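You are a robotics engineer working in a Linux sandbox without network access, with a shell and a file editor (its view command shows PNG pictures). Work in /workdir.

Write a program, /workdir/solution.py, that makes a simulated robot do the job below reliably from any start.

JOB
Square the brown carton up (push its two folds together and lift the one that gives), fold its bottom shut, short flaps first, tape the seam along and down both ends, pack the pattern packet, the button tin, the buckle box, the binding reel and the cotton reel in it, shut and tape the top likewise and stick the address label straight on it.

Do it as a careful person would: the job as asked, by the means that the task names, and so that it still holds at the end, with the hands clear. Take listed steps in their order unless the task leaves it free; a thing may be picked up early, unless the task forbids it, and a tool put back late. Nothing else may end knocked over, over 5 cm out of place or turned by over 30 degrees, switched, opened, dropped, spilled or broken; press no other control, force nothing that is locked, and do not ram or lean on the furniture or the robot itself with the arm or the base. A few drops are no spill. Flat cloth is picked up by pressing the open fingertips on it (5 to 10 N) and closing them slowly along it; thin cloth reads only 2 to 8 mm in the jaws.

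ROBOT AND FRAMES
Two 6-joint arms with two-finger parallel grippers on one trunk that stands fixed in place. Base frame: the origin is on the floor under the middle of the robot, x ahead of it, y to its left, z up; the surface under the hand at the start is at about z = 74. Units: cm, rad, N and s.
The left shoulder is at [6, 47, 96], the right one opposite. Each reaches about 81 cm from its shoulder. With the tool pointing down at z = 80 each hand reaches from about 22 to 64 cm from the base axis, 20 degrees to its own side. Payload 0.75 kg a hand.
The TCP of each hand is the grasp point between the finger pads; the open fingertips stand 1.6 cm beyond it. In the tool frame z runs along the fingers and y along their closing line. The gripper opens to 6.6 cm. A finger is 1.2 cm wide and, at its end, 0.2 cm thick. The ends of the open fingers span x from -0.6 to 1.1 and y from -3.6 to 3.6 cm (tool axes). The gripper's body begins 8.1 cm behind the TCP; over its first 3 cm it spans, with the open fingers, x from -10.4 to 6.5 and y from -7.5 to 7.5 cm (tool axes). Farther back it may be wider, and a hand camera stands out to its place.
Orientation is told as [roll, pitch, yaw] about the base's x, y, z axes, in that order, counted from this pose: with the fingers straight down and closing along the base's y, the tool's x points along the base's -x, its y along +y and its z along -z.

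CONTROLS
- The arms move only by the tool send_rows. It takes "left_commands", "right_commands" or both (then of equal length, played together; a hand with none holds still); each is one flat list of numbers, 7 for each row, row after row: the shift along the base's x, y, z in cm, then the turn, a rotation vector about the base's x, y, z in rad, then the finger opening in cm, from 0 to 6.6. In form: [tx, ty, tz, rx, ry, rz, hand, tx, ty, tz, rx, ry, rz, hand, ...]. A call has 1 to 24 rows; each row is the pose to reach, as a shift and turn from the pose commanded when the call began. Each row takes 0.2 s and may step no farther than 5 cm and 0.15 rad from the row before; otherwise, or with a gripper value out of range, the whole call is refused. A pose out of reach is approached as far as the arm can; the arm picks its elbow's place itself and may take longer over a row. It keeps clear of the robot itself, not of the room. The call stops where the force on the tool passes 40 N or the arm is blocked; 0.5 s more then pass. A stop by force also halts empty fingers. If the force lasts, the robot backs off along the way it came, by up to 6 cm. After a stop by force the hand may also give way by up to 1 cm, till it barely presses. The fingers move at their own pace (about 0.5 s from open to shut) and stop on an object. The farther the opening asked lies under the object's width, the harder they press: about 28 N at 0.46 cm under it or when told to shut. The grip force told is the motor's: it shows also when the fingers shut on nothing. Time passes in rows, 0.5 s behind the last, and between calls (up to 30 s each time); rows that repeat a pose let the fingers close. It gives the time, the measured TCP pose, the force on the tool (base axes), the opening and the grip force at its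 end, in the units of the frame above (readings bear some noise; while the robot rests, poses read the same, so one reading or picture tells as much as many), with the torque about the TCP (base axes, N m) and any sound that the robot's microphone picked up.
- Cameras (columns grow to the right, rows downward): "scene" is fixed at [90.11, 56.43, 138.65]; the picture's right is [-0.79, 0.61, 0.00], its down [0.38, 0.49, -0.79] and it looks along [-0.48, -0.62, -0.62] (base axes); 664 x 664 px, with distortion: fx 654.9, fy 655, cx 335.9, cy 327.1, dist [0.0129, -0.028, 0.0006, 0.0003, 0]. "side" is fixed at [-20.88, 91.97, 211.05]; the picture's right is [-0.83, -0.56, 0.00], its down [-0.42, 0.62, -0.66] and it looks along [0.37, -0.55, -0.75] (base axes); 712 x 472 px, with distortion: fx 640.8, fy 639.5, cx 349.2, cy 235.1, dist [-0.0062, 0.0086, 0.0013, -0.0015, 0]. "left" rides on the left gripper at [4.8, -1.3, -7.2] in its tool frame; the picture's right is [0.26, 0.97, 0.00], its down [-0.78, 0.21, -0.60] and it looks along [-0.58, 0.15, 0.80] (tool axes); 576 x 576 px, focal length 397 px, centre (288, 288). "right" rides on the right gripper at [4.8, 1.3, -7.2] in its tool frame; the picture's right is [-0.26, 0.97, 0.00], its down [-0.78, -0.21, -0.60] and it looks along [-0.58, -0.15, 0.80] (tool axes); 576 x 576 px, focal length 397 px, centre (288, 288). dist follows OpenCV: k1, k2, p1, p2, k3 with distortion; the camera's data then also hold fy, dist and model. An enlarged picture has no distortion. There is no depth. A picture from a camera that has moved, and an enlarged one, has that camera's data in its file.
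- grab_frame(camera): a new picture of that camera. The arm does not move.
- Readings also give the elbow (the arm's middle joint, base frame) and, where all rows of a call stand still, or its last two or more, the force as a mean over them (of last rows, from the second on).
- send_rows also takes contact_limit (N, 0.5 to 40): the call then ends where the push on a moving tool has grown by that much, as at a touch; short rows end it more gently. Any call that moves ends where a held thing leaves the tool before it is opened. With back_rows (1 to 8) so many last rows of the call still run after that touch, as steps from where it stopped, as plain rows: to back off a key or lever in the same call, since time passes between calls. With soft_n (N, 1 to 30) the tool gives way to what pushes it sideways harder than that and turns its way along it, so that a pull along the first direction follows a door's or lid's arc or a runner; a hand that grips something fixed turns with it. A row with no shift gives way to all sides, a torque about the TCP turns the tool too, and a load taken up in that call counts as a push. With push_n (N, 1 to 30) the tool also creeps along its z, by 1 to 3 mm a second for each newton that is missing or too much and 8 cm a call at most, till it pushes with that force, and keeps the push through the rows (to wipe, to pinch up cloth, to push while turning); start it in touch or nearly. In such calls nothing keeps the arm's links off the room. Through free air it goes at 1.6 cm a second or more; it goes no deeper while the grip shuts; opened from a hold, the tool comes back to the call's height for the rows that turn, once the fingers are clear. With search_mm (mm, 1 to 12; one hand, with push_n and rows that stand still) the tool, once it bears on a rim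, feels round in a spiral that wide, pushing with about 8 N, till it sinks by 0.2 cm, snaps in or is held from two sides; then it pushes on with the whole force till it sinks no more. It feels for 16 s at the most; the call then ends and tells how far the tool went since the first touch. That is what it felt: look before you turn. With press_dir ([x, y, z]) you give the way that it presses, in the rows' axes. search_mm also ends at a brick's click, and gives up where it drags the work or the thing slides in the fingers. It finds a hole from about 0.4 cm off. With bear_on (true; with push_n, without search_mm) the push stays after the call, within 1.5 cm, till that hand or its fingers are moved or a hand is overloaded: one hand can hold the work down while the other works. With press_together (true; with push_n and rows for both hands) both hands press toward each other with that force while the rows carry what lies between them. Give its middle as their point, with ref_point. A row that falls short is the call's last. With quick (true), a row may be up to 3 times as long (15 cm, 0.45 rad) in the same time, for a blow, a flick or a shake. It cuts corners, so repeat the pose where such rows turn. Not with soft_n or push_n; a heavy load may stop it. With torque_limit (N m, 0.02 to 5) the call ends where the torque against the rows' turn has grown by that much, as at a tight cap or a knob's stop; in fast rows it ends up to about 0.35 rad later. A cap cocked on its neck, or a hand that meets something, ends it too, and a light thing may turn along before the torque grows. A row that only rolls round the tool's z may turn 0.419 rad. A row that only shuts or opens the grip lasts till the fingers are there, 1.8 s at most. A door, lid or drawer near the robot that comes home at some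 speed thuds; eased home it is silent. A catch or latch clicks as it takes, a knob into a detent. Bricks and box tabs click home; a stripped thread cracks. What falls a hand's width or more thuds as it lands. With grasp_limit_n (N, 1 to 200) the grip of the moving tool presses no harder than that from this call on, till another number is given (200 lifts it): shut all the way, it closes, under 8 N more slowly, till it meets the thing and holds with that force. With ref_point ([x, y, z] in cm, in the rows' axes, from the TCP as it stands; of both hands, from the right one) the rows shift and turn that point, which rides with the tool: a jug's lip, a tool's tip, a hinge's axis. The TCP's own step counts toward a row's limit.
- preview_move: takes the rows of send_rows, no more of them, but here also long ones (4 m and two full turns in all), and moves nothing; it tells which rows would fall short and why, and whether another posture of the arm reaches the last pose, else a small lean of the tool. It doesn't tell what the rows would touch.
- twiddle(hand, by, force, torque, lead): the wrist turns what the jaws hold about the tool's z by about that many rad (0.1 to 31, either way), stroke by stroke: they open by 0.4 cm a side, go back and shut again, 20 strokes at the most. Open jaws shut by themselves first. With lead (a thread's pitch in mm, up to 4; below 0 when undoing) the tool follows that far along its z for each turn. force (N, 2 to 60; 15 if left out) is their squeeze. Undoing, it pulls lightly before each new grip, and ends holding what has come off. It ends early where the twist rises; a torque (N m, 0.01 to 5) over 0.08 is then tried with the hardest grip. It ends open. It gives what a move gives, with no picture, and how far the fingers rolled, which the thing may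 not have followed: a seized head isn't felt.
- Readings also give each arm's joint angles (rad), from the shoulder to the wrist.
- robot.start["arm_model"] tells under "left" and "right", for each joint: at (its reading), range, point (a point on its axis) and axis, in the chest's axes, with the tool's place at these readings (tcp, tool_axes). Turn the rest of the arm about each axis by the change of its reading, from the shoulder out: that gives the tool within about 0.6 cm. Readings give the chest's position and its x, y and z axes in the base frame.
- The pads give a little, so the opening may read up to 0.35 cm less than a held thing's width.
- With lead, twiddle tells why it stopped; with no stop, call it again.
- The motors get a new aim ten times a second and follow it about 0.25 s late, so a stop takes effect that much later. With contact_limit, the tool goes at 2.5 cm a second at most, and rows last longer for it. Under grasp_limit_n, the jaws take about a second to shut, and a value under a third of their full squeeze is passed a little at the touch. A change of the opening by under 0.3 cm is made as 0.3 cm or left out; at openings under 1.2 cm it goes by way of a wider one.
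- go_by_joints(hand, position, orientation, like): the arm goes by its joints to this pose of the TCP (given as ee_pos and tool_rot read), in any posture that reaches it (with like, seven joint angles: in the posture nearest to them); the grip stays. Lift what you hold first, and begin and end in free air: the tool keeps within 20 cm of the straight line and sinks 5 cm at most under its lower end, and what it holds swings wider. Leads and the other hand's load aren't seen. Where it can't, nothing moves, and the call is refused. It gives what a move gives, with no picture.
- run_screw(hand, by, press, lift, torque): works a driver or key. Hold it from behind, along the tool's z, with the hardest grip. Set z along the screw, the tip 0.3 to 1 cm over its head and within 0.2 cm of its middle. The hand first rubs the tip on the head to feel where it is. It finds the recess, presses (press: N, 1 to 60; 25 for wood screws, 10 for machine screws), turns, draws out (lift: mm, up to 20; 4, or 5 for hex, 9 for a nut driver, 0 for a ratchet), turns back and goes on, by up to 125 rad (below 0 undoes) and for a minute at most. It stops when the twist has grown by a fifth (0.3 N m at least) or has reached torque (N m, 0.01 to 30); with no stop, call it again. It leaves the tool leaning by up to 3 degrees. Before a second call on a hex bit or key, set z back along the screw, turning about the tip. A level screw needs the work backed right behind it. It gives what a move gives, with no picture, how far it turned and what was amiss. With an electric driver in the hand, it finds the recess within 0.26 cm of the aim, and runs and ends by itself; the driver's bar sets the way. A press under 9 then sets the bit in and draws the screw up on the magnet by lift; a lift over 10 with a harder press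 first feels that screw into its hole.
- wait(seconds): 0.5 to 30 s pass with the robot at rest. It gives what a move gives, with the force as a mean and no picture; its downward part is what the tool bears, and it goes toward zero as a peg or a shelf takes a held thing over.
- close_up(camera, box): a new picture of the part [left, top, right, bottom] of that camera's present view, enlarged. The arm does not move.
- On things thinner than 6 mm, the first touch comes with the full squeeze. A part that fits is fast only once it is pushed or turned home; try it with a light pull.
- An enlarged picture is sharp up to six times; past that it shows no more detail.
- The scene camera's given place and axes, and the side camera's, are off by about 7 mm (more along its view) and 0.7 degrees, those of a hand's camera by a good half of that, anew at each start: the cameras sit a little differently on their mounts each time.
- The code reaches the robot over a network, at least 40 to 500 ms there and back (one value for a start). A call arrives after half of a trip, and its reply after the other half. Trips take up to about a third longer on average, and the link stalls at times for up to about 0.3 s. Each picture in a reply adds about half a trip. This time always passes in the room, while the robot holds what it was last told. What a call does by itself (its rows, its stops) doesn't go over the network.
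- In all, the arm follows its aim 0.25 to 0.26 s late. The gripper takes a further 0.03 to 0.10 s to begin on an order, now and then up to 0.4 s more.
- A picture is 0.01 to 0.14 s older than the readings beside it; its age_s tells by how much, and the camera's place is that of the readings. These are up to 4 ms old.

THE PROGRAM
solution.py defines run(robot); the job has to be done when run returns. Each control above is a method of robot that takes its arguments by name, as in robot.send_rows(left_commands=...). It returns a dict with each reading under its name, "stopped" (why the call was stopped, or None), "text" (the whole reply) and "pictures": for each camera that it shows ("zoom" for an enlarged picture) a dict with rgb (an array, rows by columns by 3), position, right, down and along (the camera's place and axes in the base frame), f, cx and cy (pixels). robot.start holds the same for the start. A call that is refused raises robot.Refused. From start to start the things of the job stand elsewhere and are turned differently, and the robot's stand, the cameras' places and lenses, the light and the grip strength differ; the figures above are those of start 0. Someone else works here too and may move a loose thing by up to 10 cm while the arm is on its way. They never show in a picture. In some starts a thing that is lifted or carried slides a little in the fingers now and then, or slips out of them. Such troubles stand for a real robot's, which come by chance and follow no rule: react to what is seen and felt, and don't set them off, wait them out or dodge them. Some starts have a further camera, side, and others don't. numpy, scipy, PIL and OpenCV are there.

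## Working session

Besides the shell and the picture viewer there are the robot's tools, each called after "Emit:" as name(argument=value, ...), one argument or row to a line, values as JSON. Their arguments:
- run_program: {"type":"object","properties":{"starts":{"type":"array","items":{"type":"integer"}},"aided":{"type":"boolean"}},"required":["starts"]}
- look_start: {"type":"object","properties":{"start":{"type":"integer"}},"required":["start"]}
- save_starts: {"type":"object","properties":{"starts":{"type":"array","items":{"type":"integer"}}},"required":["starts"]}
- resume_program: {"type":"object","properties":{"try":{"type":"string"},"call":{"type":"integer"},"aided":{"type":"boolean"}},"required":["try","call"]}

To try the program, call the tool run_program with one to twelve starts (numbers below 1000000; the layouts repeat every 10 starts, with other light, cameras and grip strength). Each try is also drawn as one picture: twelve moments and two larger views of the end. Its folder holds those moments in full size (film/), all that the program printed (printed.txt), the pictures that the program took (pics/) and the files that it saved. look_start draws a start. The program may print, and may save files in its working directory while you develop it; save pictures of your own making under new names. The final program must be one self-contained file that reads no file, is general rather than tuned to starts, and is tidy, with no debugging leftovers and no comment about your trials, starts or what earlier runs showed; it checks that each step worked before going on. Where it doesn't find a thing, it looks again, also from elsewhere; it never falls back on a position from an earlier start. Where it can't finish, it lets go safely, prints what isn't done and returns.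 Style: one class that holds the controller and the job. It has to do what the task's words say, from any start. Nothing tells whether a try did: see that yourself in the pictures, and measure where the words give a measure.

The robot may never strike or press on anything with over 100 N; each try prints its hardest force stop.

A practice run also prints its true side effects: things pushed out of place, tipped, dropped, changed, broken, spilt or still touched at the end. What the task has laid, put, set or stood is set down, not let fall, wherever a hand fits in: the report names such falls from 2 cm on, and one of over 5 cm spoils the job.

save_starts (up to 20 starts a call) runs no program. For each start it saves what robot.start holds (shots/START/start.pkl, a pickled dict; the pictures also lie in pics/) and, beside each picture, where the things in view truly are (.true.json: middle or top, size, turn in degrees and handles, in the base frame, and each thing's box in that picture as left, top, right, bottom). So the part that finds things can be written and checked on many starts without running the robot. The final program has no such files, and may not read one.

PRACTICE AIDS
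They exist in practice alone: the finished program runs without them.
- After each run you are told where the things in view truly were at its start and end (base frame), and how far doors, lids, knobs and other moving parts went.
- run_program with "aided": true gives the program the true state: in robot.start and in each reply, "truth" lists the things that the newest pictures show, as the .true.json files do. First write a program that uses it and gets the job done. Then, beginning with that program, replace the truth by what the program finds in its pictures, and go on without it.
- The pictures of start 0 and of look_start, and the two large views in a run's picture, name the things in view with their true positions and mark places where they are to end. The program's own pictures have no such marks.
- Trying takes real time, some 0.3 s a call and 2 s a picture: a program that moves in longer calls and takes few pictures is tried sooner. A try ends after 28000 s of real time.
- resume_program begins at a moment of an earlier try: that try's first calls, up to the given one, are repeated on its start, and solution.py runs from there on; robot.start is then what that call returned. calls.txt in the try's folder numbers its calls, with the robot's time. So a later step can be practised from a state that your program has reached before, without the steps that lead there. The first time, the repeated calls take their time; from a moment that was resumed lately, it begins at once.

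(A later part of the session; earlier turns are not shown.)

```bash
cd /workdir && ls && wc -l src/*.py && cat exp.py && cat src/00_head.py src/05_sight.py
```

```text
base.py
dry.py
ed.py
exp.py
fake.py
fit2.py
fit3.pkl
fit3.py
fit4.py
fitk.py
geo.py
keys
kin.py
last.sh
lastn.sh
lastz.sh
lg.sh
lib.py
log.txt
mk.sh
mkkeys.py
mont.py
old
pics
reach.py
rec.pkl
runs
shots
solution.py
src
start0
t1.py
t10.py
t11.py
t12.py
t13.py
t14.py
t15.py
t16.py
t17.py
t18.py
t18b.py
t19.py
t2.py
t20.py
t21.py
t22.py
t23.py
t24.py
t25.py
t26.py
t27.py
t28.py
t29.py
t3.py
t30.py
t31.py
t32.py
t33.py
t34.py
t35.py
t36.py
t4.py
t5.py
t6.py
t7.py
t8.py
t9.py
tcam.py
v
vis.py
  164 src/00_head.py
  252 src/05_sight.py
    5 src/09_class.py
  177 src/10_motion.py
  137 src/20_look.py
  133 src/30_square.py
  147 src/40_turn.py
   85 src/50_tape.py
   38 src/60_flip.py
   56 src/70_pack.py
    5 src/85_job.py
   95 src/90_dev.py
 1294 total
def run(robot):
    s=fresh(robot); play(s)
"""Square a flat carton, tape its bottom, pack it, tape its top and label it, with two arms."""
import re
from types import SimpleNamespace

import cv2
import numpy as np
from scipy.optimize import least_squares
from scipy.spatial.transform import Rotation

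HANDS = ("left", "right")
UP = np.array([0.0, 0.0, 1.0])
TABLE, CLUTTER = 74.0, 8.5

# Arm: shoulder places, link lengths (cm), joint ranges (rad) and joint stiffness (N m / rad).
SHOULDER = {"left": np.array([6.0, 47.0, 96.0]), "right": np.array([6.0, -47.0, 96.0])}
MIRROR = {"left": -1.0, "right": 1.0}
UPPER_ARM, FOREARM, HAND, ELBOW_OFFSET = 30.594, 30.0, 19.97, np.arctan2(6, 30)
JOINT_RANGE = np.array([[-3.054, 3.054], [-1.815, 1.2217], [0.035, 3.1067],
                        [-3.054, 3.054], [-1.8326, 2.199], [-3.054, 3.054]])
STIFFNESS = np.array([76.0, 150.0, 230.0, 65.0, 100.0, 15.0])
# Droop of each joint (mrad) for a cm of lever of elbow, wrist, hand and hand camera, and its friction (mrad, share of droop).
WEIGHT = np.array([[0, 0, 0, 0], [0.172, 0.349, 0.37, -0.09], [0, 0.283, 0, 0],
                   [0, 0, 0.97, -0.04], [0, 0, 0.72, -0.19], [0, 0, 0, 0.48]])
FRICTION = np.array([[4.8, 2.1, 2.0, 3.2, 2.6, 6.3], [0, 0.53, 0.88, 0.07, 0.11, 0]])
TIP, MIDDLE, EDGE, OPEN, SPREAD = 1.6, 0.39, 0.49, 6.6, 5.0
# A finger's faces near its end: where they lie in the tool's x and, from the opening, in its y, and how they slope.
FINGER_X, FINGER_Y = [(-0.1, -0.4), (0.88, 0.19)], [(0, 0.12), (0.15, 0.47)]
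# How far the six joints (degrees), a hand camera's place (cm) and its axes (degrees) may be from what is read.
ARM_SPREAD = [1.3, 0.7, 0.7, 3, 1.5, 3, 0.35, 0.35, 0.35, 0.4, 0.4, 0.4]

# Points that outline a hand, in tool axes from the TCP.
OUTLINE = np.array([(x, side * y, z) for side in (-1, 1) for x, y, z in [
    (0, 3.6, 1.6), (0, 0.5, 1.6), (1.8, 4.5, -3), (-1.8, 4.5, -3), (2.8, 7.5, -8.1), (-2.8, 7.5, -8.1), (2.8, 7.5, -12),
    (-2.8, 7.5, -12), (6.5, 2.3, -6.5), (6.5, 2.3, -9), (-7, 2.2, -9), (-10.4, 2.2, -10), (-10.4, 2.2, -14),
    (3.5, 3.5, -16), (-3.5, 3.5, -16), (3.5, 3.5, -23), (-3.5, 3.5, -23)]])

# Carton, between its creases.
LONG, WIDE, HIGH, FLAP, CARD, SLOT = 22.0, 15.0, 10.1, 7.5, 0.35, 0.7

# Tape gun, in its own axes: x from handle to roller, z along the roller.
ROLLER, ROLLER_RADIUS, HANDLE = np.array([14.25, -5.0, 0.0]), 1.15, np.array([-5.2, -1.7, 0.0])
ROLL, ROLL_RADIUS = np.array([3.7, 0.6, 0.0]), 5.35
GUN_OUTLINE = np.array([(x, y, z) for z in (-2.9, 2.9) for x, y in [(15.4, -6.2), (15.4, -2.5), (8, 5), (3.7, 6.3), (-2, 3), (-15.3, -1.7)]])

# The goods: size, where they are gripped (from their middle), their place in the carton (along it, above its floor)
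# and the lean of the hand that puts them there. The tall stack stays clear of the short flaps' sweep.
GOODS = {"pattern packet": ((13.0, 5.6, 2.0), -2.3, 3.3, 0.0, 6), "cotton reel": ((3.6, 3.6, 5.0), 0, -6.8, 0.0, 30),
         "button tin": ((5.4, 5.4, 2.4), 0, 0.4, 2.0, 12), "binding reel": ((5.2, 5.2, 2.2), 0, 0.4, 4.4, 15),
         "buckle box": ((5.6, 4.0, 2.2), 0, 0.4, 6.6, 15)}


def vec(*values):
    return np.array(values, float)


def unit(v):
    return np.asarray(v, float) / np.linalg.norm(v)


def sind(a):
    return np.sin(np.radians(a))


def cosd(a):
    return np.cos(np.radians(a))


def heading(a):
    """The level unit vector at an azimuth in degrees."""
    return vec(cosd(a), sind(a), 0)


def azimuth(v):
    return np.degrees(np.arctan2(v[1], v[0]))


def rotation(rotvec):
    return Rotation.from_rotvec(rotvec).as_matrix()


def turn(axis, degrees):
    return rotation(unit(axis) * np.radians(degrees))


def rotvec(R):
    return Rotation.from_matrix(R).as_rotvec()


def tool_axes(z, y):
    """Tool axes with the fingers along z and their closing line as near to y as it gets."""
    z = unit(z)
    y = unit(y - z * (y @ z))
    return np.column_stack([np.cross(y, z), y, z])


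def about_y(a):
    c, s = np.cos(a), np.sin(a)
    return np.array([[c, 0, s], [0, 1, 0], [-s, 0, c]])


def about_z(a):
    c, s = np.cos(a), np.sin(a)
    return np.array([[c, -s, 0], [s, c, 0], [0, 0, 1]])


def forward(hand, q):
    """The TCP's place and axes at the six joint angles q."""
    m = MIRROR[hand]
    waist = about_z(m * q[0])
    fore = waist @ about_y(q[1] + q[2])
    R = fore @ about_z(m * q[3]) @ about_y(q[4]) @ about_z(m * q[5])
    upper = waist @ about_y(q[1] + ELBOW_OFFSET)
    return SHOULDER[hand] + upper[:, 2] * UPPER_ARM + fore[:, 2] * FOREARM + R[:, 2] * HAND, R


def stretch(hand, p, R):
    """How far the wrist is from the shoulder with the tool at this pose."""
    return np.linalg.norm(p - R[:, 2] * HAND - SHOULDER[hand])


def postures(hand, p, R):
    """The two sets of joint angles that reach a pose, or come nearest to it."""
    m = MIRROR[hand]
    w = p - R[:, 2] * HAND - SHOULDER[hand]
    waist = np.arctan2(w[1], w[0])
    bend = np.arccos(np.clip((w @ w - UPPER_ARM ** 2 - FOREARM ** 2) / (2 * UPPER_ARM * FOREARM), -1, 0.995))
    lift = np.arctan2(np.hypot(w[0], w[1]), w[2]) - np.arctan2(FOREARM * np.sin(bend), UPPER_ARM + FOREARM * np.cos(bend))
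    M = (about_z(waist) @ about_y(lift + bend)).T @ R
    roll, pitch, spin = np.arctan2(M[1, 2], M[0, 2]), np.arccos(np.clip(M[2, 2], -1, 1)), np.arctan2(M[2, 1], -M[2, 0])
    arm = [m * waist, lift - ELBOW_OFFSET, bend + ELBOW_OFFSET]
    return (vec(*arm, m * roll, pitch, m * spin),
            vec(*arm, m * (roll - np.copysign(np.pi, roll)), -pitch, m * (spin - np.copysign(np.pi, spin))))


def room(q):
    """The least distance of a joint from the end of its range."""
    return min((q - JOINT_RANGE[:, 0]).min(), (JOINT_RANGE[:, 1] - q).min())


def nearest_posture(hand, p, R, near):
    return min(postures(hand, p, R), key=lambda q: np.abs(q - near).sum())


def yielding(hand, q):
    """The joints' droop under the arm's own weight, and their give for a force and a torque (N, N cm) at the TCP, in rad."""
    def marks(q):
        p, R = forward(hand, q)
        spin = R @ axes.T
        return vec(*p, spin[2, 1], spin[0, 2], spin[1, 0],
                   UPPER_ARM * np.cos(q[1] + ELBOW_OFFSET), p[2] - R[2, 2] * HAND, R[2, 2] * 10, R[2, 0] * 10)

    axes = forward(hand, q)[1]
    slopes = (np.array([marks(q + 1e-5 * e) for e in np.eye(6)]) - marks(q)) / 1e-5
    return -(slopes[:, 6:] * WEIGHT).sum(axis=1) / 1000, slopes[:, :6] / STIFFNESS[:, None] / 100


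def wrench(force, lever=np.zeros(3)):
    """A force that acts at `lever` from the TCP, with its torque."""
    return vec(*force, *np.cross(lever, force))


def at_tip(point, R, edge=0.0, side=0.0):
    """The TCP pose that puts the fingertips' middle at a point, or a spot beside it along the tool's x and y."""
    return point - R @ vec(MIDDLE + edge, side, TIP), R


# -------------------------------------------------------------------- shapes, and fitting them to pictures

CUBE = np.array([(x, y, z) for x in (-0.5, 0.5) for y in (-0.5, 0.5) for z in (-0.5, 0.5)])
# The places of the table, for maps of it from above.
STEP = 0.5
GRID = np.stack(np.meshgrid(np.arange(10, 85, STEP), np.arange(-80, 80, STEP), indexing="ij"), axis=-1)


def block(centre, axes, size):
    return centre + CUBE * size @ np.transpose(axes)


def disc(centre, axes, diameter, height):
    ring = [(cosd(a) * diameter / 2, sind(a) * diameter / 2, z * height) for a in range(0, 360, 15) for z in (-0.5, 0.5)]
    return centre + np.array(ring) @ np.transpose(axes)


def carton_plates(centre, along, top, shear=90.0, upper=(0, 0, 0, 0), lower=(0, 0, 0, 0)):
    """The walls and flaps of the carton. Flaps are told by how far they are folded in: front, left, back, right."""
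    across = np.cross(top, along)
    slant = across * sind(shear) - along * cosd(shear)
    plates = []
    for i, (way, length, out) in enumerate([(along, LONG, -slant * WIDE), (slant, WIDE, along * LONG),
                                            (-along, LONG, slant * WIDE), (-slant, WIDE, -along * LONG)]):
        normal, middle = np.cross(way, top), centre + out / 2
        plates.append(block(middle + normal * CARD / 2, np.transpose([way, top, normal]), (length, HIGH, CARD)))
        for end, angle in ((top, upper[i]), (-top, lower[i])):
            flap, face = end * cosd(angle) - normal * sind(angle), normal * cosd(angle) + end * sind(angle)
            hinge = middle + end * (HIGH / 2 - CARD * (i % 2))
            plates.append(block(hinge + flap * FLAP / 2 + face * CARD / 2, np.transpose([way, flap, face]), (length - SLOT, FLAP, CARD)))
    return plates


def project(view, points):
    local = (np.asarray(points) - view.origin) @ view.axes
    return local[..., :2] / np.maximum(local[..., 2:], 1.0) * view.f + view.centre


def onto(view, pixels, height):
    """Where the rays through pixels meet a level plane."""
    rays = np.insert((np.asarray(pixels, float) - view.centre) / view.f, 2, 1, axis=-1) @ view.axes.T
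    return view.origin + rays * (height - view.origin[2]) / rays[..., 2:]


def moved(view, change):
    """The view from a camera that is shifted by change[:3] and turned by change[3:] degrees."""
    return SimpleNamespace(**{**vars(view), "origin": view.origin + change[:3], "axes": rotation(np.radians(change[3:])) @ view.axes})


def outside(view, solids, pixels):
    """How far pixels lie outside the outline of convex solids, in cm at the solids."""
    distance = np.full(len(pixels), np.inf)
    for solid in solids:
        flat = project(view, solid)
        hull = flat[cv2.convexHull(flat.astype(np.float32), returnPoints=False)[:, 0]]
        sides = np.roll(hull, -1, axis=0) - hull
        normals = sides[:, ::-1] * (1, -1) / (np.hypot(*sides.T)[:, None] + 1e-9)
        distance = np.minimum(distance, (normals @ pixels.T - (normals * hull).sum(axis=1)[:, None]).max(axis=0))
    return distance * np.linalg.norm(np.mean([s[0] for s in solids], axis=0) - view.origin) / view.f


def grown(mask, pixels):
    """A mask widened, or below zero narrowed, by so many pixels."""
    size = 2 * abs(int(pixels)) + 1
    return (cv2.dilate if pixels > 0 else cv2.erode)(mask.astype(np.uint8), np.ones((size, size), np.uint8)) > 0


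def cleaned(mask, pixels=1):
    return grown(grown(mask, -pixels), pixels)


def covered(view, solids, margin=0.0):
    """The pixels that solids cover, with a margin in cm."""
    mask = np.zeros(view.light.shape, np.uint8)
    for solid in solids:
        if ((solid - view.origin) @ view.axes[:, 2]).min() > 1:
            cv2.fillConvexPoly(mask, cv2.convexHull(np.clip(project(view, solid), -1e4, 1e4).round().astype(np.int32)), 1)
    return grown(mask, margin * view.f / np.linalg.norm(solids[0][0] - view.origin))


def evidence(view, thing, backdrop, near, count=250):
    """Sample pixels of a thing, of the backdrop and of the border between them; other pixels tell nothing."""
    def sample(mask, count):
        pixels = np.argwhere(mask & near)[:, ::-1] + 0.5
        return pixels[np.random.default_rng(0).permutation(len(pixels))[:count]]

    inward, outward = (cv2.distanceTransform((~mask).astype(np.uint8), cv2.DIST_L2, 3) for mask in (thing, backdrop))
    border = (inward + outward < 4.5) & (np.abs(inward - outward) < 1.1)
    return sample(border, count), sample(thing, count), sample(backdrop, count)


def misfit(view, solids, samples):
    border, thing, backdrop = np.split(outside(view, solids, np.vstack(samples)), np.cumsum([len(s) for s in samples[:2]]))
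    return np.concatenate([border, np.maximum(thing, 0), np.minimum(backdrop, 0)])


def fit(misses, guess, spread, scales=(1.5, 0.5, 0.15), start=None):
    """The values near a guess that make the misses least, with ever less regard for large misses."""
    guess, spread = vec(*guess), vec(*spread)

    def residuals(x, scale):
        miss = misses(guess + x * spread) / scale
        return np.concatenate([miss / np.sqrt(1 + miss ** 2) / 2, x])

    def slopes(x, scale):
        return (np.array([residuals(x + 1e-4 * e, scale) for e in np.eye(len(x))]) - residuals(x, scale)).T / 1e-4

    x = np.zeros(len(guess)) if start is None else (start - guess) / spread
    for scale in scales:
        x = least_squares(residuals, x, slopes, args=(scale,), method="lm", ftol=1e-3, xtol=1e-3, max_nfev=25).x
    return guess + x * spread


def match(views, masks, shape, guesses, spread, margin):
    """Fit a shape to the outlines in views, from the best of some guesses.

    Gives its values, the share of pixels that speak against them and the length of outline that bears them out."""
    def misses(x):
        solids = shape(*x)
        return np.concatenate([misfit(view, solids, sample) for view, sample in zip(views, samples)])

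    shown = [masks(view) for view in views]
    samples = [evidence(view, *mask, covered(view, sum((shape(*g) for g in guesses), []), margin)) for view, mask in zip(views, shown)]
    x = min((fit(misses, guess, spread, (margin / 2, margin / 5)) for guess in guesses), key=lambda x: np.minimum(np.abs(misses(x)), 1).sum())
    samples = [evidence(view, *mask, covered(view, shape(*x), margin / 4)) for view, mask in zip(views, shown)]
    x = fit(misses, min(guesses, key=lambda guess: np.abs((x - guess) / spread).sum()), spread, (margin / 12, 0.12), x)
    borders = [evidence(view, *mask, covered(view, shape(*x), 0.5), 3000)[0] for view, mask in zip(views, shown)]
    length = sum((np.abs(outside(view, shape(*x), border)) < 0.3).sum() * np.linalg.norm(shape(*x)[0][0] - view.origin) / view.f / 2
                 for view, border in zip(views, borders))
    return x, np.mean(np.abs(np.append(misses(x), 1)) > 0.4), length


def overhead(view, image, height):
    """A map of a picture's values on a level plane; NaN where the picture doesn't reach."""
    points = np.insert(GRID, 2, height, axis=2)
    pixels = project(view, points).astype(np.float32) - 0.5
    pixels[(points - view.origin) @ view.axes[:, 2] < 1] = -9
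    return cv2.remap(image.astype(np.float32), pixels[..., 0], pixels[..., 1], cv2.INTER_LINEAR, borderValue=np.nan)


def search(views, masks, shape, height, yaws):
    """The x, y and yaw at which a shape best covers a thing and is surrounded by backdrop, and how much of it shows there."""
    maps = [np.nan_to_num(overhead(view, thing * 1.0 - backdrop, height)) for view in views for thing, backdrop in [masks(view)]]
    score, best = np.clip(np.sum(maps, axis=0), -1, 1), (-np.inf, None, 0)
    for yaw in yaws:
        stamp = np.zeros((141, 141), np.uint8)
        for solid in shape(0, 0, yaw):
            cv2.fillConvexPoly(stamp, cv2.convexHull((solid[:, 1::-1] / STEP + 70).round().astype(np.int32)), 1)
        inner, ring = (cv2.filter2D(score, -1, k.astype(np.float32), borderType=cv2.BORDER_CONSTANT) for k in (stamp, grown(stamp, 3) - stamp))
        at = np.unravel_index(np.argmax(inner - ring * (inner > 0)), score.shape)
        if inner[at] - ring[at] > best[0]:
            best = (inner[at] - ring[at], vec(*GRID[at], yaw), inner[at] / stamp.sum())
    return best[1:]


def tones(rgb, white=None):
    """Brightness, redness and yellowness of each pixel, against the white of the table."""
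    colour = cv2.GaussianBlur(rgb.astype(np.float32), (0, 0), 0.8) + 2
    light, tint = colour.mean(axis=2), np.log(colour[..., :2] / colour[..., 1:])
    if white is None:
        plain = np.abs(tint).sum(axis=2) < 0.35
        white = np.median(tint[plain & (light >= np.percentile(light[plain], 75))], axis=0)
    return light / np.percentile(light, 97), tint[..., 0] - white[0], tint[..., 1] - white[1], white


def card_masks(view):
    """The pixels that show card, and those that show table, wall or floor."""
    light, red, yellow = view.light, view.red, view.yellow
    card = (red > 0.12) & (yellow > 0.21) & (yellow > 1.25 * red) & (yellow < 0.6) & (light > 0.12)
    bare = (red + yellow < 0.24) & (light > 0.45)
    floor = (red > 0.08) & (red < 0.3) & (yellow < 1.25 * red) & (light > 0.25)
    return cleaned(card), cleaned(bare) | cleaned(floor, 2)


def gun_masks(view):
    """The pixels of the tape gun's red handle and orange roll, and those that are surely something else."""
    warmth = view.red + view.yellow / 2
    return cleaned((warmth > 0.55) & (view.light > 0.1)), cleaned(warmth < 0.42)


def gun_solids(centre, axes):
    return [disc(centre + axes @ ROLL, axes, 2 * ROLL_RADIUS, 5.0), block(centre + axes @ vec(-8.8, -1.6, 0), axes, (12.9, 2.3, 3.2))]


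def resting_gun(x, y, yaw, height=TABLE + 3.8):
    return gun_solids(vec(x, y, height), turn(UP, yaw))


def lying(x, y, yaw, shear=2.0):
    """The carton on its front wall, whose middle is at x, y; `yaw` points along that wall to the left."""
    along = heading(yaw)
    centre = vec(x, y, TABLE + CARD) + (UP * sind(shear) - along * cosd(shear)) * WIDE / 2
    return carton_plates(centre, along, np.cross(along, UP), shear)


def standing(height):
    """The shape of the carton whose rim is at a height; flaps on the table stand straight or, under a low rim, are shut."""
    def shape(x, y, yaw, shear, *flaps):
        return carton_plates(vec(x, y, height - HIGH / 2), heading(yaw), UP, shear, flaps, [90 * (height < TABLE + HIGH + 2)] * 4)
    return shape


def fingers(gap, length=2.5):
    """The ends of the two fingers, in tool axes."""
    return [np.array([(x + back * slope, side * (gap / 2 + y + back * flare), TIP - back)
                      for back in (0, length) for x, slope in FINGER_X for y, flare in FINGER_Y]) for side in (-1, 1)]


def carried(view, p, R):
    """A view given in tool axes, with the tool at a pose."""
    return SimpleNamespace(**{**vars(view), "origin": p + R @ view.origin, "axes": R @ view.axes})


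def arm_errors(series, carton):
    """Joint offsets and camera mounts of both arms, and the flat carton's place, from each hand's views of it."""
    def placed(hand, view, errors):
        return carried(moved(view, errors[6:]), *forward(hand, view.joints + np.radians(errors[:6])))

    def misses(x):
        plates, parts = lying(*x[:3]), []
        for hand, errors in zip(HANDS, x[3:].reshape(2, -1)):
            parts += [misfit(placed(hand, view, errors), plates, view.samples) for view in series[hand]]
            parts.append(3 * misfit(moved(series[hand][0], errors[6:]), fingers(OPEN), tips[hand]))
        return np.concatenate(parts)

    tips = {}
    for hand, views in series.items():
        light = np.max([view.light for view in views], axis=0)
        near = covered(views[0], [block(finger[:4].mean(axis=0), np.eye(3), 2.6) for finger in fingers(OPEN)])
        border, _, backdrop = evidence(views[0], cleaned(light < 0.38), cleaned(light > 0.48), near, 150)
        tips[hand] = (border, border[:0], backdrop)
    x = vec(*carton, *np.zeros(24))
    for margin, scales in ((5, (3, 1.2, 0.5)), (1, (0.25, 0.1))):
        for hand, errors in zip(HANDS, x[3:].reshape(2, -1)):
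            for view in series[hand]:
                view.samples = evidence(view, *card_masks(view), covered(placed(hand, view, errors), lying(*x[:3]), margin), 150)
        x = fit(misses, vec(*carton, *np.zeros(24)), [3, 3, 3] + ARM_SPREAD * 2, scales, x)
    return x[:3], dict(zip(HANDS, x[3:].reshape(2, -1))), np.mean(np.abs(misses(x)) > 0.3)


def camera_error(views, solids):
    """How a fixed camera is shifted and turned, from its views of card in a known place, and the share of pixels against that."""
    def misses(change):
        return np.concatenate([misfit(moved(view, change), solids, sample) for view, sample in zip(views, samples)])

    change = np.zeros(6)
    for margin, scales in ((5, (2, 0.8)), (1, (0.3, 0.1))):
        samples = [evidence(view, *card_masks(view), covered(moved(view, change), solids, margin)) for view in views]
        change = fit(misses, np.zeros(6), [0.7, 0.7, 0.7, 0.6, 0.6, 0.6], scales, change)
    return change, np.mean(np.abs(np.append(misses(change), 1)) > 0.3) + (len(samples[0][0]) < 100)
```

```bash
cd /workdir && cat src/09_class.py src/10_motion.py
```

```text
class Trouble(Exception):
    """A step did not work and could not be mended."""


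class Packer:
    """The controller and the job."""

    def __init__(self, robot):
        self.robot = robot
        self.reply = robot.start
        self.sent, self.aim, self.planned, self.push, self.load = {}, {}, {}, {}, {}
        self.slip, self.offset = ({h: np.zeros(6) for h in HANDS} for _ in range(2))
        for h in HANDS:
            self.adopt(h, anew=True)
        self.gap, self.lost = {h: OPEN for h in HANDS}, set()
        self.blocks = {"stand": (vec(0, 0, 0), heading(0), 18, 70, 84), "far side": (vec(82, 0, 0), heading(0), 18, 35, 101)}
        self.white, self.mount, self.lens = {}, {}, {}
        for camera, picture in robot.start["pictures"].items():
            view = self.seen(camera, picture)
            self.mount[camera] = np.zeros(6)
            self.lens[camera] = SimpleNamespace(origin=view.origin, axes=view.axes, f=view.f, centre=view.centre, size=view.light.shape[::-1])
        self.fixed = [camera for camera in self.lens if camera not in HANDS]
        self.free = self.rim = self.along = self.shear = self.flaps = self.grasp = self.gun = None

    # ---------------------------------------------------------------- moving the arms

    def joints(self, hand):
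        """The true joint angles: those that are read, and their offsets."""
        return np.delete(vec(*self.reply[hand + "_joint angles"]), 2) + self.offset[hand]

    def pose(self, hand):
        return forward(hand, self.joints(hand))

    def tips(self, hand, edge=0.0, side=0.0):
        p, R = self.pose(hand)
        return p + R @ vec(MIDDLE + edge, side, TIP)

    def adopt(self, hand, anew=False):
        """Take the measured pose as the aim, so that the next move starts free of strain."""
        q = self.planned[hand] = self.joints(hand)
        self.aim[hand], self.push[hand] = forward(hand, q), np.zeros(6)
        if anew:
            self.sent[hand] = forward(hand, q - self.offset[hand] - 0.87 * yielding(hand, q)[0])

    def order(self, hand, q, force):
        """The pose to ask for so that the soft joints come to rest at q and exert the force."""
        droop, give = yielding(hand, q)
        lead = give @ force - droop
        self.slip[hand] = np.clip(self.slip[hand] + (q - self.planned[hand]) / 0.002, -1, 1)
        self.planned[hand] = q
        lead += 0.9 * self.slip[hand] * (FRICTION[0] / 1000 + FRICTION[1] * np.abs(lead))
        return forward(hand, np.clip(q + lead - self.offset[hand], JOINT_RANGE[:, 0] + 0.01, JOINT_RANGE[:, 1] - 0.01))

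    @staticmethod
    def between(starts, ends, step, angle):
        """Poses on straight lines from each hand's start to its end, as many as the longest way needs."""
        swings = {h: rotvec(ends[h][1] @ starts[h][1].T) for h in ends}
        count = int(np.ceil(max(1, *(max(np.linalg.norm(ends[h][0] - starts[h][0]) / step, np.linalg.norm(swings[h]) / angle)
                                     for h in ends))))
        return [(f, {h: (starts[h][0] + (ends[h][0] - starts[h][0]) * f, rotation(swings[h] * f) @ starts[h][1]) for h in ends})
                for f in np.arange(1, count + 1) / count]

    def send(self, rows, **options):
        """Play rows of (place, axes, opening) for each hand; False if the robot stopped on the way."""
        for first in range(0, len(rows), 24):
            part = rows[first:first + 24]
            commands = {h + "_commands": [float(x) for p, R, gap in (row[h] for row in part)
                                          for x in (*(p - self.sent[h][0]), *rotvec(R @ self.sent[h][1].T), gap)] for h in part[0]}
            self.reply = self.robot.send_rows(**commands, **options)
            short = [int(re.search(r"\d+", why).group()) for name, why in self.reply.items() if "out of reach" in name]
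            for h, (p, R, gap) in part[min(short, default=0) - 1].items():
                self.sent[h], self.gap[h] = (p, R), gap
                if short or self.reply["stopped"]:
                    self.adopt(h, anew=bool(self.reply["stopped"]))
                    self.lost.add(h)
            if short or self.reply["stopped"]:
                return False
        return True

    def drive(self, plans, step=4.0, **options):
        """Pass through waypoints of (joint angles, opening, force) in straight lines."""
        rows, last = [], dict(self.sent)
        for points in zip(*plans.values()):
            points = dict(zip(plans, points))
            goals = {h: forward(h, points[h][0]) for h in plans}
            begin = dict(self.planned)
            for f, poses in self.between(self.aim, goals, step, 0.135):
                orders = {h: self.order(h, nearest_posture(h, *poses[h], begin[h] + (q - begin[h]) * f),
                                        self.push[h] + (force - self.push[h]) * f) for h, (q, gap, force) in points.items()}
                rows += [{h: (*row[h], points[h][1]) for h in plans} for _, row in self.between(last, orders, 4.95, 0.148)]
                last = orders
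            for h in plans:
                self.aim[h], self.push[h] = goals[h], points[h][2]
        return self.send(rows, **options)

    def waypoint(self, hand, near, p=None, R=None, gap=None, force=None):
        p = self.aim[hand][0] if p is None else p
        R = self.aim[hand][1] if R is None else R
        return (nearest_posture(hand, p, R, near), self.gap[hand] if gap is None else gap,
                np.zeros(6) if force is None else np.pad(force, (0, 6 - len(force))))

    def follow(self, step=4.0, options=None, **paths):
        """Move one or both hands in straight lines through lists of (place, axes[, opening[, force]])."""
        plans = {}
        for h, path in paths.items():
            plans[h], near = [], self.planned[h]
            for goal in path:
                plans[h].append(self.waypoint(h, near, *goal))
                near = plans[h][-1][0]
        return self.drive(plans, step, **(options or {}))

    def move(self, step=4.0, options=None, **goals):
        return self.follow(step, options, **{h: [goal] for h, goal in goals.items()})

    def shifted(self, hand, by, gap=None):
        return self.aim[hand][0] + by, self.aim[hand][1], gap

    def headroom(self, hand, p, R, margin=2.0):
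        """How far a hand at this pose has to rise to be clear of the table and of what stands on it."""
        points = p + np.vstack([OUTLINE, *self.load.get(hand, ())]) @ R.T
        need = TABLE + CLUTTER + margin - points[:, 2].min()
        for centre, way, half_length, half_width, top in self.blocks.values():
            d = points - centre
            over = (np.abs(d @ way) < half_length + margin) & (np.abs(d @ np.cross(UP, way)) < half_width + margin)
            if over.any():
                need = max(need, top + margin - points[over, 2].min())
        return max(need, 0.0)

    def swing(self, **goals):
        """Go to poses along straight lines of the joints, rising over what is in the way."""
        for h in self.lost & set(goals):
            self.rewind(h, *self.pose(h), int(self.joints(h)[4] < 0))
        plans, parts = {}, np.linspace(0, 1, 41)
        for h, (p, R, *rest) in goals.items():
            q0, q1 = self.planned[h], postures(h, p, R)[0]
            line = [q0 + (q1 - q0) * f for f in parts]
            poses = [forward(h, q) for q in line]
            need = np.array([self.headroom(h, *pose) for pose in poses])
            rise = np.maximum((need - 25 * np.abs(parts[:, None] - parts)).max(axis=1), 0)
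            path = [q0] + [nearest_posture(h, pose[0] + UP * dz, pose[1], q) for q, pose, dz in zip(line, poses, rise)] + [q1]
            poses = [forward(h, q) for q in path]
            rows = [max(np.linalg.norm(b[0] - a[0]) / 4.2, np.linalg.norm(rotvec(b[1] @ a[1].T)) / 0.128, 1e-6)
                    for a, b in zip(poses, poses[1:])]
            plans[h] = (np.array(path), np.cumsum([0] + rows), rest[0] if rest and rest[0] is not None else self.gap[h])
        count = int(np.ceil(max(rows[-1] for _, rows, _ in plans.values())))
        return self.drive({h: [(vec(*(np.interp(f * rows[-1], rows, joint) for joint in path.T)), gap, np.zeros(6))
                               for f in np.arange(1, count + 1) / count] for h, (path, rows, gap) in plans.items()}, 4.9)

    def rewind(self, hand, p, R, posture=0):
        """Go through free air to a pose, with the wrist bent down (posture 0) or up (1)."""
        q = postures(hand, p, R)[posture]
        q = q - self.offset[hand] - yielding(hand, q)[0]
        p, R = forward(hand, q)
        angles = Rotation.from_matrix(R @ np.diag([-1.0, 1.0, -1.0])).as_euler("xyz")
        self.reply = self.robot.go_by_joints(hand=hand, position=p.tolist(), orientation=angles.tolist(), like=np.insert(q, 2, 0).tolist())
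        self.adopt(hand)
        self.sent[hand] = (p, R)
        self.lost.discard(hand)

    def settle(self, *hands, within=0.25):
        """Correct what the free hands are still off their aims."""
        off = {h: self.aim[h][0] - self.pose(h)[0] for h in hands}
        late = [h for h in hands if np.linalg.norm(off[h]) > within]
        for h in late:
            self.sent[h] = (self.sent[h][0] - off[h] * np.interp(np.linalg.norm(off[h]), [0.4, 1.2], [0.7, 1]), self.sent[h][1])
        if late:
            self.drive({h: [(self.planned[h], self.gap[h], self.push[h])] for h in late})

    def grip(self, hand, gap, **options):
        return self.drive({hand: [(self.planned[hand], gap, self.push[hand])]}, **options)

    def land(self, **goals):
        """Lower the fingertips to rest lightly on the table at these poses."""
        self.move(0.8, **{h: (p - UP * 0.45, R) for h, (p, R) in goals.items()})
        for h in goals:
            self.adopt(h)

    def bear(self, hand, force):
        """Press down on what lies under the fingertips, and go on doing so until the hand is moved."""
        self.send([{hand: (*self.sent[hand], self.gap[hand])}] * 6, push_n=force, press_dir=[0, 0, -1], bear_on=True)
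```

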